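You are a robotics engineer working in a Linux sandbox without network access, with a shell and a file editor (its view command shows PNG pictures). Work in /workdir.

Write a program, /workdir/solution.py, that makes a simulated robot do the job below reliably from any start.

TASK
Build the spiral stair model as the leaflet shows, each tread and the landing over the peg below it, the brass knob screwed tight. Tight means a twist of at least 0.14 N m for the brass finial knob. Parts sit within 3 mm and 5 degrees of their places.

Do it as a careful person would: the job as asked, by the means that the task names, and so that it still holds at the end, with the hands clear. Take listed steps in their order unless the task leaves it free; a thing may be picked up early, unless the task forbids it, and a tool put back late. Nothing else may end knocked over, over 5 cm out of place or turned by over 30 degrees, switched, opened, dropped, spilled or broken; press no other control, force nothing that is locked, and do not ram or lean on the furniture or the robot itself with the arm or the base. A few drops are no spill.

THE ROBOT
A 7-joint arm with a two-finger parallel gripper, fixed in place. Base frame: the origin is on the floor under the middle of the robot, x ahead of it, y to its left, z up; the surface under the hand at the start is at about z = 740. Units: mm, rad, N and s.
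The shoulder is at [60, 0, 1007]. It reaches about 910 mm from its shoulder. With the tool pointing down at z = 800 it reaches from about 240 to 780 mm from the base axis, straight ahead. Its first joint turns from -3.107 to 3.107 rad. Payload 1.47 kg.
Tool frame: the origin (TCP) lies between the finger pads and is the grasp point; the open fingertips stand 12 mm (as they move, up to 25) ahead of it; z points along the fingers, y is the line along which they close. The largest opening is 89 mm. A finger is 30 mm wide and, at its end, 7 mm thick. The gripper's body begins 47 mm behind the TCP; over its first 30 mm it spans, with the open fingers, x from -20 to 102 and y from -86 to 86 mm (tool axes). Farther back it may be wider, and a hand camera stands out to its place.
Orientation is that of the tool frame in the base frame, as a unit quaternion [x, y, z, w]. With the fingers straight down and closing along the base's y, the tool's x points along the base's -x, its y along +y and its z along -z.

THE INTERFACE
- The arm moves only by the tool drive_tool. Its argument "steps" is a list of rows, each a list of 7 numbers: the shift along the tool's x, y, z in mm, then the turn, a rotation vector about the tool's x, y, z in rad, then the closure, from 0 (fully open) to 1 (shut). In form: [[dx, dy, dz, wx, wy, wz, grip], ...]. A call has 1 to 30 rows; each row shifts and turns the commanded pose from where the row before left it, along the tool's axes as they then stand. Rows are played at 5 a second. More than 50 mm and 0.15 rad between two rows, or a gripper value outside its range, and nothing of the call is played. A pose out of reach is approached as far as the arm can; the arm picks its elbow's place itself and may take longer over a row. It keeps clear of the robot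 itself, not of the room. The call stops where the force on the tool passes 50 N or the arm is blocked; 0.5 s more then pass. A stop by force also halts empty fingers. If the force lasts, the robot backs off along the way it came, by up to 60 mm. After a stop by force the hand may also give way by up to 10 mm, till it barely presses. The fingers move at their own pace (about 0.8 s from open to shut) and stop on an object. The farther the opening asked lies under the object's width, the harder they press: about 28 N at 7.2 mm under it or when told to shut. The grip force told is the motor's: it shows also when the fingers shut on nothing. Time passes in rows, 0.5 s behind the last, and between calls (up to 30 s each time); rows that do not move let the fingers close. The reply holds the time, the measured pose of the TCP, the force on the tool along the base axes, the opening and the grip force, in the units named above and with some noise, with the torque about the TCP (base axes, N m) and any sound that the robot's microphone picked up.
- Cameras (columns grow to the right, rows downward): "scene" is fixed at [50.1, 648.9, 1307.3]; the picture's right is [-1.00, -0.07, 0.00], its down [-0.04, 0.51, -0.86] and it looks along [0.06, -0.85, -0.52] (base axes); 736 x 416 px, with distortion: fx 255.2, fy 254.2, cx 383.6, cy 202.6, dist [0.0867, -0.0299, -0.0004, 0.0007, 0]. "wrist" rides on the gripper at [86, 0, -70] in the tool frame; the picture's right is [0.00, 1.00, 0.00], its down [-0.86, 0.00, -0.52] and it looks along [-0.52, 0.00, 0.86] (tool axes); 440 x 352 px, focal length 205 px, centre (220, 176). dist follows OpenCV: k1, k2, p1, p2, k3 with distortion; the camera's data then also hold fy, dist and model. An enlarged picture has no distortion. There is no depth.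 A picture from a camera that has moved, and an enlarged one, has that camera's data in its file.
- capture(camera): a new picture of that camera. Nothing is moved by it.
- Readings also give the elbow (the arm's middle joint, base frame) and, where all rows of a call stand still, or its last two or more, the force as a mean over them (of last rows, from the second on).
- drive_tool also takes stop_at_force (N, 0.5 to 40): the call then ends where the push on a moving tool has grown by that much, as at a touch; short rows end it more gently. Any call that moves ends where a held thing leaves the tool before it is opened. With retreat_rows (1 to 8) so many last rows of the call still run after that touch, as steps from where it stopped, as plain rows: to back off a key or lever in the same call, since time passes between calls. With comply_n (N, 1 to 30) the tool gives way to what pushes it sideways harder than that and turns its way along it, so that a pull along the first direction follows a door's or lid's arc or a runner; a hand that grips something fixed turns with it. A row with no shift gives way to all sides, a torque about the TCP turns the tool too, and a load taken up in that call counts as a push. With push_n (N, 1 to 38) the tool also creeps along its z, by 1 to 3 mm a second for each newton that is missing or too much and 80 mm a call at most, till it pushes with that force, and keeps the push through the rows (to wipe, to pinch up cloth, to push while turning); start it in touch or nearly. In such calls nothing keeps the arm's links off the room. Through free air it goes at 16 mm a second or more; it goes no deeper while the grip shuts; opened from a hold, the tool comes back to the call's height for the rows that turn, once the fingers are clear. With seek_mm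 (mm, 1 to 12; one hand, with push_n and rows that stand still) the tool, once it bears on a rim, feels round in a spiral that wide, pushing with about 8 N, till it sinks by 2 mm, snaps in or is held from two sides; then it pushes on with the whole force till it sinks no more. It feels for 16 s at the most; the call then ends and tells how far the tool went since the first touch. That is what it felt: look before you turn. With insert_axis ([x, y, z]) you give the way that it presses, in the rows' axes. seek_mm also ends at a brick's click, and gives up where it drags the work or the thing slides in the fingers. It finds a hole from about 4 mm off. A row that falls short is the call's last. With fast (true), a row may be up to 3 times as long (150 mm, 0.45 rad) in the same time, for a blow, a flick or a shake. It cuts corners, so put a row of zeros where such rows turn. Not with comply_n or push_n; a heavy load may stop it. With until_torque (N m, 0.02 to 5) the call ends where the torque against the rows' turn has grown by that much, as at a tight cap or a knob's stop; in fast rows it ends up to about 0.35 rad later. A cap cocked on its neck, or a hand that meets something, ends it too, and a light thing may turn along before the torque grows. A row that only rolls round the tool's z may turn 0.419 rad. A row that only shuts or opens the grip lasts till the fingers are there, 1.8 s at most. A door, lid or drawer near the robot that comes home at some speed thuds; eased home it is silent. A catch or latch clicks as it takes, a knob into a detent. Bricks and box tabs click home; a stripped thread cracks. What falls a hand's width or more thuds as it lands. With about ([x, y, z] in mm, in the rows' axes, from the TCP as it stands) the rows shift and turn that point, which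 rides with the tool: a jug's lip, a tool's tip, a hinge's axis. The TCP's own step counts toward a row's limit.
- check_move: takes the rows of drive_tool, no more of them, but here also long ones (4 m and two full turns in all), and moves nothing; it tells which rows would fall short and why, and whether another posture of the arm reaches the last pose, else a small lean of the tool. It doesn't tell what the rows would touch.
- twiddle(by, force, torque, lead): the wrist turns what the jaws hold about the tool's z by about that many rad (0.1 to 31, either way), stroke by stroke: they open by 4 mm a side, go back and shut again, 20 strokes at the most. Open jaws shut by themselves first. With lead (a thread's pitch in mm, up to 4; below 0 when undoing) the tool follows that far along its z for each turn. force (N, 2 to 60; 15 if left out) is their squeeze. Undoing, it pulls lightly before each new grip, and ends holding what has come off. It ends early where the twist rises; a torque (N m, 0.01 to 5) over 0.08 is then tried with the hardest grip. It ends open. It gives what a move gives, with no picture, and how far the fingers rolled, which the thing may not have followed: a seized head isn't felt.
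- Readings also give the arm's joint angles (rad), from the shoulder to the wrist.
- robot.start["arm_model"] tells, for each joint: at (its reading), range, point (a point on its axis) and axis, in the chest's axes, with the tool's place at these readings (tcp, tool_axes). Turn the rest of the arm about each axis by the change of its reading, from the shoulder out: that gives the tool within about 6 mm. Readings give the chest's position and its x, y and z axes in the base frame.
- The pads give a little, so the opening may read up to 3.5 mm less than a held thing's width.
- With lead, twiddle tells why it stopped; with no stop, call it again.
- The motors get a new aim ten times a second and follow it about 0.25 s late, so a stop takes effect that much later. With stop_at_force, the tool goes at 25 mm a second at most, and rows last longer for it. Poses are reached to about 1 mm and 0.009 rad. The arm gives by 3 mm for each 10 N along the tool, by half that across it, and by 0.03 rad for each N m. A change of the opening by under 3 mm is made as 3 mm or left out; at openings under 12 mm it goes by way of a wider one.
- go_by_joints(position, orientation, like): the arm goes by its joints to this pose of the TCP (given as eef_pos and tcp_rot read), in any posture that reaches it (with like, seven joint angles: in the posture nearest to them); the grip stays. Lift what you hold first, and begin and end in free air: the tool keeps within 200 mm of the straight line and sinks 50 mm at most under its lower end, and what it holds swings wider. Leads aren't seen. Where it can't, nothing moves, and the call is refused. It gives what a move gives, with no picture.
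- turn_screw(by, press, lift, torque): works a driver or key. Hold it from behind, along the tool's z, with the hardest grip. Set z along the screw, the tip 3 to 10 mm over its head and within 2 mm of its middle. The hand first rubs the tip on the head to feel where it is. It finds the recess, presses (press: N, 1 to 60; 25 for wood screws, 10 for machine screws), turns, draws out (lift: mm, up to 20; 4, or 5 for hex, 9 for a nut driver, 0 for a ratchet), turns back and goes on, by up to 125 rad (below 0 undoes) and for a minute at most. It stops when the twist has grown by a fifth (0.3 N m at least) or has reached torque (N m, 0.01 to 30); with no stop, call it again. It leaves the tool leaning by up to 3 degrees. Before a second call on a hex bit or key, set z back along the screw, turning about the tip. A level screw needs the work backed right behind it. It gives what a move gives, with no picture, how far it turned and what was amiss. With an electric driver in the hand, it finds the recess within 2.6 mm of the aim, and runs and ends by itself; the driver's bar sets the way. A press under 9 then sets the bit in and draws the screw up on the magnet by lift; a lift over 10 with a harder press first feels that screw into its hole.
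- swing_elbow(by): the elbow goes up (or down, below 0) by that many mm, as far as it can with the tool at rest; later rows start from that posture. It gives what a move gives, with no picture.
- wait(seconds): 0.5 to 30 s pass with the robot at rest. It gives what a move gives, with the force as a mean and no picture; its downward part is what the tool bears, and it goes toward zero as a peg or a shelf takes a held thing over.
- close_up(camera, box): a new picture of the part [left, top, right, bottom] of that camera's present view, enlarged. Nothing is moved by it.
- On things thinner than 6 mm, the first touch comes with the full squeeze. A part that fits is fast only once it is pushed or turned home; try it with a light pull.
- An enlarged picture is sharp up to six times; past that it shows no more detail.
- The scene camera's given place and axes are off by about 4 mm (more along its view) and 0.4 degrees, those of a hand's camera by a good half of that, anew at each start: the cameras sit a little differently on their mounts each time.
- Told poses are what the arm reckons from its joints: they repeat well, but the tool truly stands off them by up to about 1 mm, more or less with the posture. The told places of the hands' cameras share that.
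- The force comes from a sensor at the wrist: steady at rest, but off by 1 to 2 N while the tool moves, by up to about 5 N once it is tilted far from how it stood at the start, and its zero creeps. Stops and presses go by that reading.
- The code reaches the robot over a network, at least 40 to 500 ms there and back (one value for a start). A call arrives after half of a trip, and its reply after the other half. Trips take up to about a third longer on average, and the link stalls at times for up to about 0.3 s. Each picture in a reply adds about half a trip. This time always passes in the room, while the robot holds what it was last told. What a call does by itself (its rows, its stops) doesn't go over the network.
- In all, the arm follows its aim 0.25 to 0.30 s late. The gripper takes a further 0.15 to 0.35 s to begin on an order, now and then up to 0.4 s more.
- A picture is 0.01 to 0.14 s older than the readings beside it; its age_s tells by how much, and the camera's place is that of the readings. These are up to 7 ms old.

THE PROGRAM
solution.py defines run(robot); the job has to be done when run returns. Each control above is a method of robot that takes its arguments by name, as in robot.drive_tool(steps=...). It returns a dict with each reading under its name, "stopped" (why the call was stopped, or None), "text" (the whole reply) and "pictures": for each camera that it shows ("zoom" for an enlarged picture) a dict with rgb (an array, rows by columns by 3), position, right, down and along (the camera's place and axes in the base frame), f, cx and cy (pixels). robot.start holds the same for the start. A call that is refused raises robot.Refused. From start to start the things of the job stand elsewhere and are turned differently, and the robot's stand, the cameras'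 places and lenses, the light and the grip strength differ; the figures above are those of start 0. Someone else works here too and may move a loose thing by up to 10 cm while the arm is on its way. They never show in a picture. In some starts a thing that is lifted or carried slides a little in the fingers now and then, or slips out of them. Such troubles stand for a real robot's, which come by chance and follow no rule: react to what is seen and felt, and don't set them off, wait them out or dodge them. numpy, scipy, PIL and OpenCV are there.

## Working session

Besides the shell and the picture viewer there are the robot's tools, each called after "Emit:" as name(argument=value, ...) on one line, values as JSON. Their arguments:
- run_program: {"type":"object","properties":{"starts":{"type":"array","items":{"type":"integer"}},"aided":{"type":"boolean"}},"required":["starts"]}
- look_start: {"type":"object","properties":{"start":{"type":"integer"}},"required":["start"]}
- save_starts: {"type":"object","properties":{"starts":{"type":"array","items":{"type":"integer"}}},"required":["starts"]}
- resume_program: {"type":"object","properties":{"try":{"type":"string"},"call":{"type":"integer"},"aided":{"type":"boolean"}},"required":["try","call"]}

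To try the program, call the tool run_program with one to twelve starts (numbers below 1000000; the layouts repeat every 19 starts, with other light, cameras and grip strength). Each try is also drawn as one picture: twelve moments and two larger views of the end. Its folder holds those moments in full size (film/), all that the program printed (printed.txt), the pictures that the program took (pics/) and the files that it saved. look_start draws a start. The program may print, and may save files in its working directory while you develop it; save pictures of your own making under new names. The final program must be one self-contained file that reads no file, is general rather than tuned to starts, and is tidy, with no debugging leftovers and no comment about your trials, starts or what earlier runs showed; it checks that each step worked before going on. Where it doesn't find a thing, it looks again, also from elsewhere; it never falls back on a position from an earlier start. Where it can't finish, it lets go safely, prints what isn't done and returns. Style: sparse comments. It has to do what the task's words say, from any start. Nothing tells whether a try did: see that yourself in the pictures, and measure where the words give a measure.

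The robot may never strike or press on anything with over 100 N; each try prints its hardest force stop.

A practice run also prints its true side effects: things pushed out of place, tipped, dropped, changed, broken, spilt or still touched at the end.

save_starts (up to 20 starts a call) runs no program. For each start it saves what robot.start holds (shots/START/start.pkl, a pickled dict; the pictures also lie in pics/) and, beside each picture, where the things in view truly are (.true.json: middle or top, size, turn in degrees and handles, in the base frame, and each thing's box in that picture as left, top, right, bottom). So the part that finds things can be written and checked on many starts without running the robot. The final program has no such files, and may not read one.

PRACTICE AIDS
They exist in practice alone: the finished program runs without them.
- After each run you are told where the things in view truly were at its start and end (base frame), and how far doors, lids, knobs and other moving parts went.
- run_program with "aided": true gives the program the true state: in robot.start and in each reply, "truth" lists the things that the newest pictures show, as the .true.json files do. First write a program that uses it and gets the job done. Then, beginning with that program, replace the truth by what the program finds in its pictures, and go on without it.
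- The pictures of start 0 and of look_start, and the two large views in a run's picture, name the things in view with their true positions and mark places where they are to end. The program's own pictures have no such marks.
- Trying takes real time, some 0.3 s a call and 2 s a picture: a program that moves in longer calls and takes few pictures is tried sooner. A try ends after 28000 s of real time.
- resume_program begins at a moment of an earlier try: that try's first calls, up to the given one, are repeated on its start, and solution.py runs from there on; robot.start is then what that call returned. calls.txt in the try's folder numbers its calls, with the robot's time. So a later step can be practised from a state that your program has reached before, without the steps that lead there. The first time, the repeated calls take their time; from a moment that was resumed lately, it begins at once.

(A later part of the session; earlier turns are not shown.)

```bash
cd /workdir; cat dev/src/30_vision.py; cat dev/exp1.py; cat dev/t_det.py; cat dev/mont.py
```

```text
# ---- Seeing


def table_tint(pic):
    """Red against blue of the table top, from a picture that is mostly of it."""
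    L = np.log(pic['rgb'][:200].astype(np.float32) + 6)
    tint = L[..., 0] - L[..., 2]
    return float(np.median(tint[tint < np.percentile(tint, 15) + 0.12]))


class View:
    """A picture with its camera, corrected by the measured error of the camera's mount."""

    def __init__(self, pic, mount, tint):
        self.f, self.centre = pic['f'], np.array([pic['cx'], pic['cy']]) - 0.5
        self.told = frame(pic['position'], np.stack([pic['right'], pic['down'], pic['along']], 1))
        self.tool = self.told @ inv(CAMERA)
        self.set_mount(mount)
        rgb = pic['rgb'].astype(np.float32)
        self.shape = rgb.shape[:2]
        self.free = np.ones(self.shape, np.uint8)
        L = np.log(cv2.GaussianBlur(rgb, (0, 0), 0.7) + 6)
        table = np.abs(L[..., 0] - L[..., 2] - tint) < 0.12
        ref = np.median(L[table], 0) if table.mean() > 0.02 else 4.6 + np.array([tint / 2, 0, -tint / 2])
        L -= ref.astype(np.float32)
        self.tones = np.dstack([L[..., 0] - L[..., 2], L[..., 0] - L[..., 1], L[..., 1]])
        level = cv2.GaussianBlur(rgb, (0, 0), 0.5) / np.exp(ref).astype(np.float32)
        self.red, self.green = level[..., 0], level[..., 1]
        self.gold = level[..., 0] + level[..., 1] - 2 * level[..., 2]
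        self.yellow = 2 * (L[..., 1] - L[..., 2])

    def set_mount(self, mount):
        self.pose = self.told @ twist(mount)
        self.eye = self.pose[:3, 3]

    def project(self, P):
        c = (P - self.eye) @ self.pose[:3, :3]
        return self.centre + self.f * c[..., :2] / np.maximum(c[..., 2:], 5.0)

    def on_plane(self, uv, z):
        ray = self.pose[:3, :3] @ [*(np.asarray(uv) - self.centre) / self.f, 1]
        return self.eye + ray * (z - self.eye[2]) / min(ray[2], -1e-3)

    def inside(self, uv, border=2):
        return (uv > border).all(-1) & (uv < np.array(self.shape[::-1]) - 1 - border).all(-1)

    def sample(self, image, uv):
        uv = np.clip(uv, -9, 9999).astype(np.float32)
        return cv2.remap(image, uv[..., 0], uv[..., 1], cv2.INTER_LINEAR, borderMode=cv2.BORDER_REPLICATE)

    def hide(self, P):
        """Marks the picture of a convex body as not to be searched."""
        if ((P - self.eye) @ self.pose[:3, 2]).min() > 5:
            cv2.fillConvexPoly(self.free, cv2.convexHull(np.round(self.project(P)).astype(np.int32)), 0)

    def sees(self, P):
        uv = self.project(P)
        flat_uv = uv.reshape(-1, 2).round().astype(int).clip(0, np.array(self.shape[::-1]) - 1)
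        return self.inside(uv) & (self.free[flat_uv[:, 1], flat_uv[:, 0]] > 0).reshape(uv.shape[:-1])

    def colours(self, P):
        """Masks of the colour classes at a grid of points."""
        warm, reddish, light = np.moveaxis(self.sample(self.tones, self.project(P)), -1, 0)
        seen = self.sees(P)
        brassy = reddish < 0.37 * warm
        masks = dict(table=(np.abs(warm) < 0.2) & (light > -0.7), wood=(warm > 0.75) & ~brassy & (light > -0.45),
                     white=(warm > 0.25) & (warm < 0.7) & (light > 0.2), brass=(warm > 0.6) & brassy,
                     black=(warm < 0.6) & (light < -0.65), base=(warm > 0.22) & (warm < 0.62) & (light < -0.25))
        return {'seen': seen, **{name: mask & seen for name, mask in masks.items()}}


def match_edges(view, T, edges, image, reach):
    """Looks across each edge, up to reach mm, for the place where the image falls the most."""
    P, along, dark = apply(T, edges[:, :3]), edges[:, 3:6] @ T[:3, :3].T, edges[:, 6:] @ T[:3, :3].T
    uv = view.project(P)
    t = unit(view.project(P + 0.2 * along) - uv)
    n = np.stack([t[:, 1], -t[:, 0]], 1)
    n *= np.sign(dot(n, view.project(P + 0.2 * dark) - uv))[:, None]
    scale = view.f / np.median(np.linalg.norm(P - view.eye, axis=1))
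    width = max(reach * scale, 1.5)
    s = np.arange(-np.ceil(width) - 2, np.ceil(width) + 2.1, 0.5)
    line = uv[:, None] + s[None, :, None] * n[:, None]
    profile = sum(view.sample(image, line + k * t[:, None]) for k in (-1, 0, 1)) / 3
    fall = profile[:, :-4] + profile[:, 1:-3] - profile[:, 3:-1] - profile[:, 4:]
    s = s[2:-2]
    peak = (fall[:, 1:-1] >= fall[:, :-2]) & (fall[:, 1:-1] > fall[:, 2:])
    merit = np.where(peak, np.minimum(fall[:, 1:-1], 0.8) * np.exp(-0.5 * (s[1:-1] / width) ** 2), 0)
    k, i = merit.argmax(1) + 1, np.arange(len(P))
    a, b, c = fall[i, k - 1], fall[i, k], fall[i, k + 1]
    offset = s[k] + 0.25 * np.clip((a - c) / np.minimum(a - 2 * b + c, -1e-6), -1, 1)
    found = uv + offset[:, None] * n
    seen = view.sees(P)
    weight = np.clip((b - 0.1) / 0.2, 0, 1) * (merit.max(1) > 0) * seen * view.inside(found)
    return dict(points=edges[:, :3], normal=n, found=found, weight=weight, seen=seen,
                spread=np.full(len(P), max(width / 3, 0.5)), scale=scale)


def misses(view, T, match):
    return dot(view.project(apply(T, match['points'])) - match['found'], match['normal'])


def solve(errors, matches, x, prior, rounds=3):
    """Robust Gauss-Newton on errors(x), with x drawn to zero by its prior spread."""
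    weight, spread = (np.concatenate([m[key] for m in matches]) for key in ('weight', 'spread'))
    for _ in range(rounds):
        r = errors(x)
        J = np.stack([(errors(x + 1e-4 * e) - r) / 1e-4 for e in np.eye(len(x))], 1)
        w = 0.3 * weight / (spread ** 2 + r ** 2)
        x = x - np.linalg.solve(J.T @ (J * w[:, None]) + np.diag(prior ** -2.0), J.T @ (w * r) + x / prior ** 2)
    return x


def agreement(errors, matches):
    """Share of the edge samples in view that lie on an edge of the picture."""
    weight, seen = (np.concatenate([m[key] for m in matches]) for key in ('weight', 'seen'))
    near = np.abs(errors) < np.concatenate([np.full(len(m['seen']), 0.6 + 0.25 * m['scale']) for m in matches])
    return float((np.minimum(2 * weight, 1) * near).sum() / max(seen.sum(), 0.6 * len(seen)))


LYING = np.array([8, 8, 1e-3, 1e-5, 1e-5, 0.2])
LOOSE = np.array([5, 5, 5, 0.15, 0.15, 0.15])


def fit_pose(view, kind, T, prior, reaches=(5, 3, 1.5, 0.8, 0.5), about=None):
    """Moves a part's model from pose T onto its edges in the picture."""
    pivot = frame(kind.middle if about is None else about)
    prior = np.append(prior, 0.2)

    def pose(x):
        return T @ pivot @ twist(x[:6]) @ inv(pivot)

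    def errors(x):
        now = pose(x)
        return np.concatenate([misses(view, now, m) for m in matches]) + x[6]

    x = np.zeros(7)
    for reach in reaches:
        matches = [match_edges(view, pose(x), edges, image, reach) for edges, image in kind.edges(view, pose(x))]
        x = solve(errors, matches, x, prior, 2)
    return pose(x), agreement(errors(x), matches)


class Grid:
    """A map of the table at 2 mm a cell; rows run along x."""
    CELL = 2.0

    def __init__(self, x, y):
        self.corner = np.array([x[0], y[0]], float)
        self.xy = np.stack(np.meshgrid(np.arange(*x, self.CELL), np.arange(*y, self.CELL), indexing='ij'), -1)

    def at(self, z):
        return np.dstack([self.xy, np.full(self.xy.shape[:2], z)])

    def place(self, row, column):
        return self.corner + self.CELL * np.array([row, column])

    def cells(self, xy):
        index = np.round((np.asarray(xy)[..., :2] - self.corner) / self.CELL).astype(int)
        return tuple(np.moveaxis(index.clip(0, np.array(self.xy.shape[:2]) - 1), -1, 0))


def disc(diameter):
    n = int(diameter / Grid.CELL) | 1
    return cv2.getStructuringElement(cv2.MORPH_ELLIPSE, (n, n))


def correlate(image, kernel):
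    return cv2.filter2D(image.astype(np.float32), -1, kernel.astype(np.float32) / kernel.sum(), borderType=cv2.BORDER_CONSTANT)


def stencil(kind, yaw, size=33):
    xy = apply(turn('z', yaw), at_height(kind.outline, 0) - kind.middle)[:, 1::-1] / Grid.CELL + size
    return cv2.fillPoly(np.zeros((2 * size + 1,) * 2, np.uint8), [np.round(xy * 16).astype(np.int32)], 1, shift=4)


def blobs(mask, least_area):
    n, labels, stats, centres = cv2.connectedComponentsWithStats(mask.astype(np.uint8))
    return [(labels == i, stats[i], centres[i]) for i in range(1, n) if stats[i, 4] * Grid.CELL ** 2 >= least_area]


def on_table(blob, colours, least=0.4):
    """Whether table top shows round a blob."""
    blob = blob.astype(np.uint8)
    around = (cv2.dilate(blob, disc(56)) > cv2.dilate(blob, disc(16))) & colours['seen']
    return (colours['table'] & around).sum() >= least * max(around.sum(), 1)


def guess_slabs(view, grid, kind, z):
    colours = view.colours(grid.at(z + kind.height))
    area = cv2.contourArea(kind.outline.astype(np.float32))
    mask = cv2.morphologyEx(colours[kind.colour].astype(np.uint8), cv2.MORPH_CLOSE, disc(10))
    yaws = np.radians(np.arange(0, 180 if kind is TREAD else 360, 7.5))
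    stencils = [stencil(kind, yaw) for yaw in yaws]
    for blob, (left, top, w, h, size), _ in blobs(mask, 0.3 * area):
        if size * Grid.CELL ** 2 > 6 * area or not on_table(blob, colours, 0.25):
            continue
        top, left = max(top - 12, 0), max(left - 12, 0)
        window = np.s_[top:top + h + 24, left:left + w + 24]
        evidence = np.where(colours['seen'][window], 1.5 * mask[window] - 0.5, 0.5)
        scores = np.stack([correlate(evidence, s) for s in stencils])
        while scores.max() > 0.62:
            k, row, column = np.unravel_index(scores.argmax(), scores.shape)
            middle = flat(*grid.place(top + row, left + column), z, yaws[k])
            yield [middle @ turn('z', flip) @ frame(-kind.middle * [1, 1, 0]) for flip in ((0, np.pi) if kind is TREAD else (0,))]
            taken = np.zeros(evidence.shape, np.uint8)
            taken[row, column] = 1
            evidence[cv2.dilate(taken, stencils[k][::-1, ::-1]) > 0] = -0.5
            scores = np.stack([correlate(evidence, s) for s in stencils])


def guess_rounds(view, grid, kind, z):
    colours = view.colours(grid.at(z + kind.height / 2))
    mask = cv2.morphologyEx(colours[kind.colour].astype(np.uint8), cv2.MORPH_CLOSE, disc(6))
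    for blob, stats, centre in blobs(cv2.morphologyEx(mask, cv2.MORPH_OPEN, disc(12)), 170):
        if stats[4] * Grid.CELL ** 2 < 2000 and on_table(blob, colours):
            yield [flat(*grid.place(*centre[::-1]), z, yaw) for yaw in ((0, 0.17, 0.35) if kind is KNOB else (0,))]


def find_parts(view, grid, z):
    found = []
    for kind in (TREAD, LANDING, SLEEVE, KNOB):
        for guesses in (guess_rounds if kind.round else guess_slabs)(view, grid, kind, z):
            pose, quality = max((fit_pose(view, kind, T, LYING) for T in guesses), key=lambda fit: fit[1])
            if quality > 0.45:
                found.append((Part(kind, pose), quality))
    return found


def find_base(views, grid, z):
    """Rough pose of the base: on its top, at the post, with x along the white mark."""
    colours = [view.colours(grid.at(z + BASE_HEIGHT)) for view in views]
    seen = np.maximum(sum(c['seen'].astype(float) for c in colours), 1)
    dark, table = (sum(c[name].astype(float) for c in colours) / seen for name in ('base', 'table'))
    inner = np.pad(disc(2 * BASE_RADIUS), 12)
    outer = disc(2 * BASE_RADIUS + 48) - inner
    score = correlate(dark, inner) * np.minimum(correlate(table, outer), 0.5)
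    if score.max() < 0.25:
        return None
    centre = grid.place(*np.unravel_index(score.argmax(), score.shape))
    inside = np.array([(x, y, 0) for x in range(20, 72, 4) for y in range(-12, 13, 4)], float)

    def brightness(yaw):
        P = apply(flat(*centre, z + BASE_HEIGHT, yaw), inside)[None]
        return sum((np.clip(view.sample(view.green, view.project(P)), 0, 1.2) * view.sees(P)).sum() for view in views) / \
            max(sum(view.sees(P).sum() for view in views), 1)

    return flat(*centre, z + BASE_HEIGHT, max(np.radians(np.arange(0, 360, 2)), key=brightness))


def base_edges(view, T):
    eye = apply(inv(T), view.eye)
    rim = circle_edges((0, 0), BASE_RADIUS, 0, False, 120)
    far_rim = rim[rim[:, 6:] @ eye > -BASE_RADIUS + 10]
    tangents = np.arctan2(eye[1], eye[0]) + np.arccos(POST_RADIUS / max(np.hypot(*eye[:2]), 5)) * np.array([1, -1])
    post = np.array([[POST_RADIUS * np.cos(a), POST_RADIUS * np.sin(a), z, 0, 0, 1, np.cos(a), np.sin(a), 0]
                     for a in tangents for z in np.arange(POST_HEIGHT - 110, POST_HEIGHT - 14, 2.0)])
    return [(polygon_edges(MARK, 0), view.red), (far_rim, view.green), (post, view.yellow)]


def fit_base(views, base, mount_spread, reaches):
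    """Pose of the base and error of the camera's mount, from pictures taken all round the post."""
    def pose(x):
        return shifted(base, x[6:9]) @ turn('z', x[9])

    def errors(x):
        for view in views:
            view.set_mount(x[:6])
        now = pose(x)
        return np.concatenate([misses(m['view'], now, m) + x[10 + m['set']] for m in matches])

    x = np.zeros(13)
    prior = np.array([*mount_spread, 10, 10, 0.3, 0.1, 0.3, 0.3, 1.0])
    for reach in reaches:
        matches = [dict(match_edges(view, pose(x), edges, image, reach), view=view, set=k)
                   for view in views for k, (edges, image) in enumerate(base_edges(view, pose(x)))]
        for m in matches:
            m['spread'] = np.maximum(m['spread'], 0.3 * m['scale'])
        x = solve(errors, matches, x, prior)
    return pose(x), x[:6], agreement(errors(x), matches)

import pickle
def best_q(T):
    Q = inverse(T[:3, 3], T[:3, :3], np.arange(-3.0, 3.0, 0.01))
    Q = Q[((Q > Q_MIN) & (Q < Q_MAX)).all(1)]
    return Q[np.argmin(Q[:, 2] ** 2 + 0.1 * Q[:, 4] ** 2 + 0.1 * Q[:, 0] ** 2)]
def meas(r): return frame(r['eef_pos'], Rotation.from_quat(r['tcp_rot']).as_matrix())
def run(robot):
    np.set_printoptions(precision=2, suppress=True, linewidth=150)
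    out = []
    B = np.array([606, 97, 987.])
    def jq(T):
        return robot.go_by_joints(position=T[:3, 3].tolist(), orientation=Rotation.from_matrix(T[:3, :3]).as_quat().tolist(), like=best_q(T).tolist())
    def zoom(T, P, k):
        c = apply(inv(T), P) - [86, 0, -70]
        z = c @ [-0.5176, 0, 0.8556]; u = 220 + 205 * c[1] / z; v = 176 + 205 * (c @ [-0.8556, 0, -0.5176]) / z
        w, h = 220 / k, 176 / k
        u = np.clip(u, w, 440 - w); v = np.clip(v, h, 352 - h)
        return robot.close_up(camera='wrist', box=[float(u - w), float(v - h), float(u + w), float(v + h)])['pictures']['zoom']
    for i, yaw in enumerate(np.radians([-150, -110, -70, -30, 10, 50, 90, 130, 165])):
        lean = (0, -0.4, 0.25)[i % 3] if abs(yaw) > 1.0 else 0
        T = hand_at(B + [0, 0, 70], yaw, lean)
        r = jq(T)
        p1 = zoom(T, B - [0, 0, 150], 2.2); p2 = zoom(T, B - [0, 0, 10], 5)
        print(i, r['time_s'], p1['position'] - p2['position'], p1['along'] - p2['along'])
        out.append((p1, p2, meas(r)))
    pickle.dump(out, open('out.pkl', 'wb'))
    T = hand_at([450, -250, 1000], 1.0); r = jq(T)
    print('cmd-persist test')
    for d in ([0, 0, 0], [0, 0, 30], [0, 0, 0], [0.3, 0, 0], [0.3, 0, 0], [0, 0.3, 0], [0, 0.3, 0], [0, 0, 0.3], [0, 0, 0.3], [0, 0, 0], [10, 0, 0], [0, 0, 0], [-10, 0, 0], [0, 10, 0], [0, -10, 0], [0, 0, 10], [0, 0, -10], [0,0,40], [0,0,40], [0,0,0]):
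        T = T @ frame(d)
        r = robot.drive_tool(steps=[[*d, 0, 0, 0, 0]])
        E = inv(T) @ meas(r); print(d, E[:3, 3], rotvec(E) * 1000, r['wrist_force'])
    print('touch')
    T = hand_at([330, -330, 790], 1.0); r = jq(T)
    for g in (0, 0.25, 0.5, 0.6, 0.7, 1.0):
        robot.drive_tool(steps=[[0, 0, 0, 0, 0, 0, g]] * 3)
        r = robot.drive_tool(steps=[[0, 0, 1.5, 0, 0, 0, g]] * 30, stop_at_force=3)
        w = robot.wait(seconds=0.5)
        print(g, r['width'], r['eef_pos'], r['wrist_force'], r['stopped'], w['eef_pos'], w['wrist_force'])
        for k in range(2):
            r = robot.drive_tool(steps=[[0, 0, -0.5, 0, 0, 0, g]] + [[0, 0, 0, 0, 0, 0, g]] * 2); print('   ', r['eef_pos'], r['wrist_force'])
        robot.drive_tool(steps=[[0, 0, -15, 0, 0, 0, g]])
import sys,pickle,json,time;sys.path.insert(0,'dev')
for f in ('00_head','10_kin','15_frames','20_parts','25_body','30_vision'): exec(open(f'dev/src/{f}.py').read())
np.set_printoptions(precision=2, suppress=True, linewidth=150)
G=Grid((220,1020),(-640,820))
for i in range(19):
    s=pickle.load(open(f'shots/{i}/start.pkl','rb')); pic=s['pictures']['wrist']
    T=json.load(open(f'shots/{i}/pics/000_wrist.true.json'))['things']
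    t0=time.time()
    v=View(pic,np.zeros(6),table_tint(pic))
    for b in finger_boxes(89): v.hide(apply(v.tool,box_corners(b+[0,0,0,2,2,2,0])))
    B=find_base([v],G,740)
    if B is not None:
        v.hide(apply(B,np.vstack([at_height(ring(79,24),0),at_height(ring(79,24),-16)])))
        v.hide(apply(B,np.vstack([at_height(ring(7,8),0),at_height(ring(7,8),235)])))
    F=find_parts(v,G,740)
    out=[]
    for p,q in F:
        c=[t for t in T if p.kind.name in t['name']]
        t=min(c,key=lambda t:np.linalg.norm(np.array(t['centre'][:2])-p.middle[:2])) if c else None
        d=np.linalg.norm(np.array(t['centre'][:2])-p.middle[:2]) if t else 999
        a=0 if p.kind.round or not t else abs(np.degrees(wrap(yaw_of(p.pose)-np.radians(t['yaw']))))
        out.append(f"{p.kind.name[0]}{q*100:.0f}"+(f"!{d:.0f}/{a:.0f}" if d>9 or a>5 else ''))
    print(i,None if B is None else (B[:2,3],np.degrees(yaw_of(B)).round()),len(F),len(T),' '.join(out),round(time.time()-t0,1))
o=pickle.load(open('runs/008_start5/out.pkl','rb'))
tint=table_tint(o[1][0])
V=[View(p,np.zeros(6),tint) for a in o for p in a[:2]]
for z in (755,756,758,760):
    B,m,q=fit_base(V,flat(606,97,z,0.6),[2.5]*3+[0.005]*3,(6,4,2.5,1.5,1,0.6)); print(B[:3,3],np.degrees(yaw_of(B)),m[:3],m[3:]*1000,q)
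    for v in V: v.set_mount(np.zeros(6))
import cv2, numpy as np
def mont(ims, cols, path, scale=1):
    ims = [i['rgb'] if isinstance(i, dict) else i for i in ims]
    h = max(i.shape[0] for i in ims); w = max(i.shape[1] for i in ims)
    out = []
    for i in ims:
        if i.ndim == 2: i = np.dstack([i] * 3)
        c = np.zeros((h, w, 3), np.uint8); c[:i.shape[0], :i.shape[1]] = i; out.append(c)
    while len(out) % cols: out.append(out[0] * 0)
    m = np.vstack([np.hstack(out[i:i + cols]) for i in range(0, len(out), cols)])
    if scale != 1: m = cv2.resize(m, None, fx=scale, fy=scale, interpolation=cv2.INTER_AREA if scale < 1 else cv2.INTER_CUBIC)
    cv2.imwrite(path, m[:, :, ::-1])
def proj(pic, P):
    d = np.asarray(P, float) - pic['position']; z = d @ pic['along']
    return np.stack([pic['cx'] + pic['f'] * (d @ pic['right']) / z, pic['cy'] + pic['f'] * (d @ pic['down']) / z], -1)
def rect(pic, o, ex, ey, xr, yr, s, grid=10):
    xs = np.arange(xr[0], xr[1], 1 / s); ys = np.arange(yr[1], yr[0], -1 / s)
    X, Y = np.meshgrid(xs, ys)
    uv = proj(pic, np.array(o) + X[..., None] * np.array(ex) + Y[..., None] * np.array(ey)).astype(np.float32) - 0.5
    im = cv2.remap(pic['rgb'], uv[..., 0], uv[..., 1], cv2.INTER_CUBIC)
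    if grid:
        ov = im.copy()
        for x in range(int(np.ceil(xr[0] / grid)) * grid, int(xr[1]), grid):
            u = int(round((x - xr[0]) * s)); cv2.line(ov, (u, 0), (u, im.shape[0]), (0, 255, 0), 1); cv2.putText(im, str(x), (u + 1, 10), 0, 0.35, (255, 255, 0)); cv2.putText(ov, str(x), (u + 1, 10), 0, 0.35, (255, 255, 0))
        for y in range(int(np.ceil(yr[0] / grid)) * grid, int(yr[1]), grid):
            v = int(round((yr[1] - y) * s)); cv2.line(ov, (0, v), (im.shape[1], v), (0, 255, 0), 1); cv2.putText(im, str(y), (1, v - 1), 0, 0.35, (255, 255, 0)); cv2.putText(ov, str(y), (1, v - 1), 0, 0.35, (255, 255, 0))
        im = cv2.addWeighted(im, 0.75, ov, 0.25, 0)
    return im
def dirs(deg):
    a = np.radians(deg); return np.array([np.cos(a), np.sin(a), 0]), np.array([-np.sin(a), np.cos(a), 0])
```

View /workdir/start0/pics/000_scene.png

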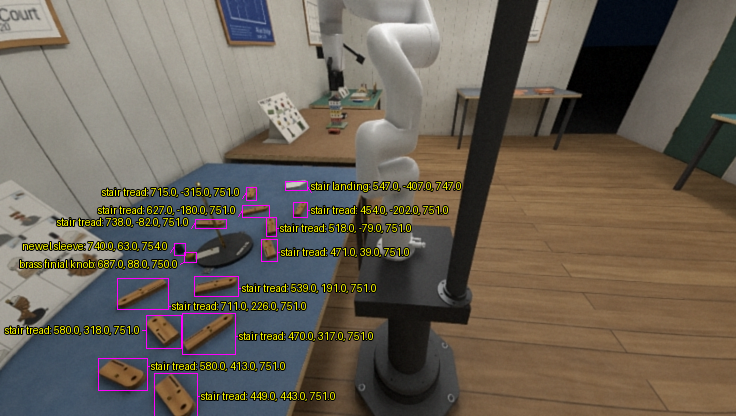

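```bash
cd /workdir; ls pics runs; python -c "
import json,pickle
b=pickle.load(open('dev/bases.pkl','rb'));print(b)
T=json.load(open('shots/0/pics/000_scene.true.json'));print(T.keys())
for t in T['things']: print(t)
"
```

```text
pics:
leaf.png
m.png
m2.png
m3.png
scenes0.png
scenes1.png
wrists.png

runs:
002_start1
003_start2
004_start2
005_start2
006_start2
007_start5
008_start5
{0: (np.float64(596.0), np.float64(54.0)), 1: (np.float64(624.0), np.float64(-64.0)), 2: (np.float64(604.0), np.float64(148.0)), 3: (np.float64(602.0), np.float64(152.0)), 4: (np.float64(600.0), np.float64(204.0)), 5: (np.float64(606.0), np.float64(92.0)), 6: (np.float64(600.0), np.float64(-48.0)), 7: (np.float64(592.0), np.float64(-2.0)), 8: (np.float64(598.0), np.float64(-50.0)), 9: (np.float64(604.0), np.float64(102.0)), 10: (np.float64(602.0), np.float64(106.0)), 11: (np.float64(618.0), np.float64(46.0)), 12: (np.float64(600.0), np.float64(94.0)), 13: (np.float64(600.0), np.float64(-52.0)), 14: (np.float64(596.0), np.float64(152.0)), 15: (np.float64(602.0), np.float64(142.0)), 16: (np.float64(600.0), np.float64(38.0)), 17: (np.float64(602.0), np.float64(138.0)), 18: (np.float64(600.0), np.float64(54.0))}
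dict_keys(['time_s', 'things'])
{'name': 'stair tread', 'centre': [539.0, 191.0, 751.0], 'size': [94.0, 28.0, 22.0], 'yaw': 22.0, 'tilt': 0, 'foot_top_z': [740.0, 762.0], 'box': [194, 276, 238, 296]}
{'name': 'stair tread', 'centre': [518.0, -79.0, 751.0], 'size': [94.0, 28.0, 22.0], 'yaw': 118.0, 'tilt': 0, 'foot_top_z': [740.0, 762.0], 'box': [266, 217, 276, 236]}
{'name': 'stair tread', 'centre': [711.0, 226.0, 751.0], 'size': [94.0, 28.0, 22.0], 'yaw': -124.0, 'tilt': 0, 'foot_top_z': [740.0, 762.0], 'box': [117, 278, 168, 309]}
{'name': 'stair tread', 'centre': [454.0, -202.0, 751.0], 'size': [94.0, 28.0, 22.0], 'yaw': 92.0, 'tilt': 0, 'foot_top_z': [740.0, 762.0], 'box': [293, 202, 307, 217]}
{'name': 'stair tread', 'centre': [449.0, 443.0, 751.0], 'size': [94.0, 28.0, 22.0], 'yaw': -29.0, 'tilt': 0, 'foot_top_z': [740.0, 762.0], 'box': [154, 373, 197, 421]}
{'name': 'stair tread', 'centre': [471.0, 39.0, 751.0], 'size': [94.0, 28.0, 22.0], 'yaw': 125.0, 'tilt': 0, 'foot_top_z': [740.0, 762.0], 'box': [261, 239, 277, 261]}
{'name': 'stair tread', 'centre': [470.0, 317.0, 751.0], 'size': [94.0, 28.0, 22.0], 'yaw': 56.0, 'tilt': 0, 'foot_top_z': [740.0, 762.0], 'box': [182, 313, 235, 354]}
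{'name': 'stair tread', 'centre': [738.0, -82.0, 751.0], 'size': [94.0, 28.0, 22.0], 'yaw': 2.0, 'tilt': 0, 'foot_top_z': [740.0, 762.0], 'box': [195, 219, 226, 228]}
{'name': 'stair tread', 'centre': [580.0, 413.0, 751.0], 'size': [94.0, 28.0, 22.0], 'yaw': -14.0, 'tilt': 0, 'foot_top_z': [740.0, 762.0], 'box': [98, 358, 147, 390]}
{'name': 'stair tread', 'centre': [715.0, -315.0, 751.0], 'size': [94.0, 28.0, 22.0], 'yaw': -70.0, 'tilt': 0, 'foot_top_z': [740.0, 762.0], 'box': [246, 187, 256, 200]}
{'name': 'stair tread', 'centre': [580.0, 318.0, 751.0], 'size': [94.0, 28.0, 22.0], 'yaw': 151.0, 'tilt': 0, 'foot_top_z': [740.0, 762.0], 'box': [146, 315, 181, 348]}
{'name': 'stair tread', 'centre': [627.0, -180.0, 751.0], 'size': [94.0, 28.0, 22.0], 'yaw': 31.0, 'tilt': 0, 'foot_top_z': [740.0, 762.0], 'box': [242, 205, 269, 217]}
{'name': 'stair landing', 'centre': [547.0, -407.0, 747.0], 'size': [94.0, 54.0, 15.0], 'yaw': 24.0, 'tilt': 0, 'foot_top_z': [740.0, 755.0], 'box': [285, 181, 307, 190]}
{'name': 'newel sleeve', 'centre': [740.0, 63.0, 754.0], 'size': [20.0, 20.0, 28.0], 'yaw': -36.0, 'tilt': 0, 'foot_top_z': [740.0, 768.0], 'box': [174, 243, 185, 255]}
{'name': 'brass finial knob', 'centre': [687.0, 88.0, 750.0], 'size': [27.0, 27.0, 21.0], 'yaw': 20.0, 'tilt': 0, 'foot_top_z': [740.0, 761.0], 'box': [184, 252, 196, 262]}
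```

```bash
cd /workdir; cat dev/maps.py; cat dev/t_arm.py | head -60; ls shots/0 shots/0/pics; python -c "
import pickle
s=pickle.load(open('shots/0/start.pkl','rb'));print(s.keys());print(s['text'][:3000])"
```

```text
import sys,pickle,json;sys.path.insert(0,'dev')
from mont import *
def projd(pic,P):
    d = np.asarray(P, float) - pic['position']; z = d @ pic['along']
    x=(d@pic['right'])/z; y=(d@pic['down'])/z
    if 'dist' in pic:
        k1,k2,p1,p2,k3=pic['dist']; r2=x*x+y*y; g=1+k1*r2+k2*r2*r2+k3*r2**3
        x,y=x*g+2*p1*x*y+p2*(r2+2*x*x),y*g+p1*(r2+2*y*y)+2*p2*x*y
        x=np.where(r2>3,-99,x)
    return np.stack([pic['cx']+pic['f']*x,pic['cy']+pic.get('fy',pic['f'])*y],-1)
ims=[];B={}
for i in range(19):
    s=pickle.load(open(f'shots/{i}/start.pkl','rb'))
    X,Y=np.meshgrid(np.arange(250,1050,2.),np.arange(700,-560,-2.))
    pic=s['pictures']['scene']
    uv=projd(pic,np.dstack([X,Y,X*0+750])).astype(np.float32)-.5
    im=cv2.remap(pic['rgb'],uv[...,0],uv[...,1],cv2.INTER_CUBIC)
    f=im.astype(float); tab=np.median(f[150:480,50:300].reshape(-1,3),0)
    dark=((f[...,2]<0.62*tab[2])&(f.sum(2)>10)).astype(np.float32)
    k=cv2.getStructuringElement(cv2.MORPH_ELLIPSE,(79,79)).astype(np.float32)
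    sc=cv2.filter2D(dark,-1,k/k.sum()); sc[:,:100]=0; sc[:,260:]=0; sc[:180]=0; sc[450:]=0
    v,u=np.unravel_index(sc.argmax(),sc.shape); B[i]=(X[v,u],Y[v,u])
    print(i,B[i],round(np.hypot(X[v,u]-60,Y[v,u])),round(sc.max(),2))
    im=np.clip(f*130/tab[2],0,255).astype(np.uint8)
    cv2.circle(im,(u,v),39,(0,255,0),1); cv2.circle(im,(int((60-250)/2),350),362,(255,0,0),1)
    cv2.putText(im,str(i),(5,25),0,0.9,(255,255,0),2)
    ims.append(im[20:610])
pickle.dump(B,open('dev/bases.pkl','wb'))
mont(ims[:10],5,'pics/m.png',0.9); mont(ims[10:],5,'pics/m2.png',0.9)
import sys,pickle;sys.path.insert(0,'dev')
from mont import *
exec(open('dev/kin.py').read())
o=pickle.load(open('runs/007_start5/out.pkl','rb'))
o6=pickle.load(open('runs/006_start2/out.pkl','rb'))
L=o['hand'][5:]+[(o6['hand'][0][0],o6['hand'][0][2])]
def chain(a,b,n): return [tuple(np.array(a)+(np.array(b)-np.array(a))*t) for t in np.linspace(0,1,n)]
fore=chain((0,-25,0,42),(0,-58,0,44),2)+chain((0,-66,-35,40),(0,-68,-100,38),3)+chain((0,-55,-135,40),(0,-10,-185,44),3)+chain((0,0,-215,46),(0,0,-280,50),3)
wr=chain((0,5,0,42),(-76,0,0,45),3)+chain((-76,0,30,42),(-76,0,80,40),3)+[(-40,0,28,36)]
ims=[]
for pic,st in L:
    F=forward(st['joint angles']); im=pic['rgb'].copy()
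    for S,(p,R),c in ((fore,F[0],(255,0,0)),(wr,F[1],(0,160,0))):
        for s in S:
            P=p+R@np.array(s[:3]); 
            v=unit(P-pic['position']); e1=unit(np.cross(v,[0,0,1.])); e2=np.cross(v,e1); t=np.linspace(0,6.283,40)[:,None]
            cv2.polylines(im,[proj(pic,P+s[3]*(np.cos(t)*e1+np.sin(t)*e2)).astype(np.int32)],True,c,1)
    ims.append(im[:,100:640])
mont(ims,3,'pics/m2.png')
# triangulate tip and base
def ray(pic,u,v): return pic['position'],unit(pic['along']+pic['right']*(u-pic['cx'])/pic['f']+pic['down']*(v-pic['cy'])/pic['f'])
def tri(rs):
    A=sum(np.eye(3)-np.outer(d,d) for p,d in rs); b=sum((np.eye(3)-np.outer(d,d))@p for p,d in rs); X=np.linalg.solve(A,b)
    return X.round(1),[np.linalg.norm(np.cross(X-p,d)).round(2) for p,d in rs]
T=o['tip']
print(tri([ray(T[0],217,272),ray(T[2],219,219),ray(T[4],199,139),ray(T[6],229,203)]))
print(tri([ray(T[1],180,195),ray(T[3],177,164),ray(T[5],320,59)]))
print(tri([ray(T[1],137,305),ray(T[3],137,265),ray(T[5],319,59)]))
print(tri([ray(T[1],180,195),ray(T[3],177,164),ray(T[5],253,170)]))
print(tri([ray(T[1],105,267),ray(T[3],101,232),ray(T[5],344,110)]))
shots/0:
pics
start.pkl

shots/0/pics:
000_scene.json
000_scene.png
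000_scene.true.json
000_wrist.json
000_wrist.png
000_wrist.true.json
dict_keys(['stopped', 'text', 'time_s', 'eef_pos', 'tcp_rot', 'wrist_force', 'ft_torque', 'width', 'grip_force', 'joint angles', 'elbow', 'chest position', 'chest axes', 'pictures', 'arm_model'])
time_s: 0.0
eef_pos: [297.0, -360.7, 1187.3]
tcp_rot: [0.0, 1.0, 0.0, 0.0]
wrist_force: [0.0, 0.0, 0.0]
ft_torque: [0.0, 0.0, 0.0]
width: 88.9
grip_force: 0.0
joint angles: [-0.991, -0.077, 0.003, 1.489, 0.0, 1.73, 2.152]
elbow: [76.1, -24.9, 1303.0]
chest position: [0.2, 0.1, 1007.1]
chest axes: [[1.0, -0.0004, 0.0], [0.0004, 1.0, 0.0], [0.0, 0.0, 1.0]]
```

```bash
cd /workdir; python dev/maps.py >/dev/null; echo ok
```

```text
ok
```

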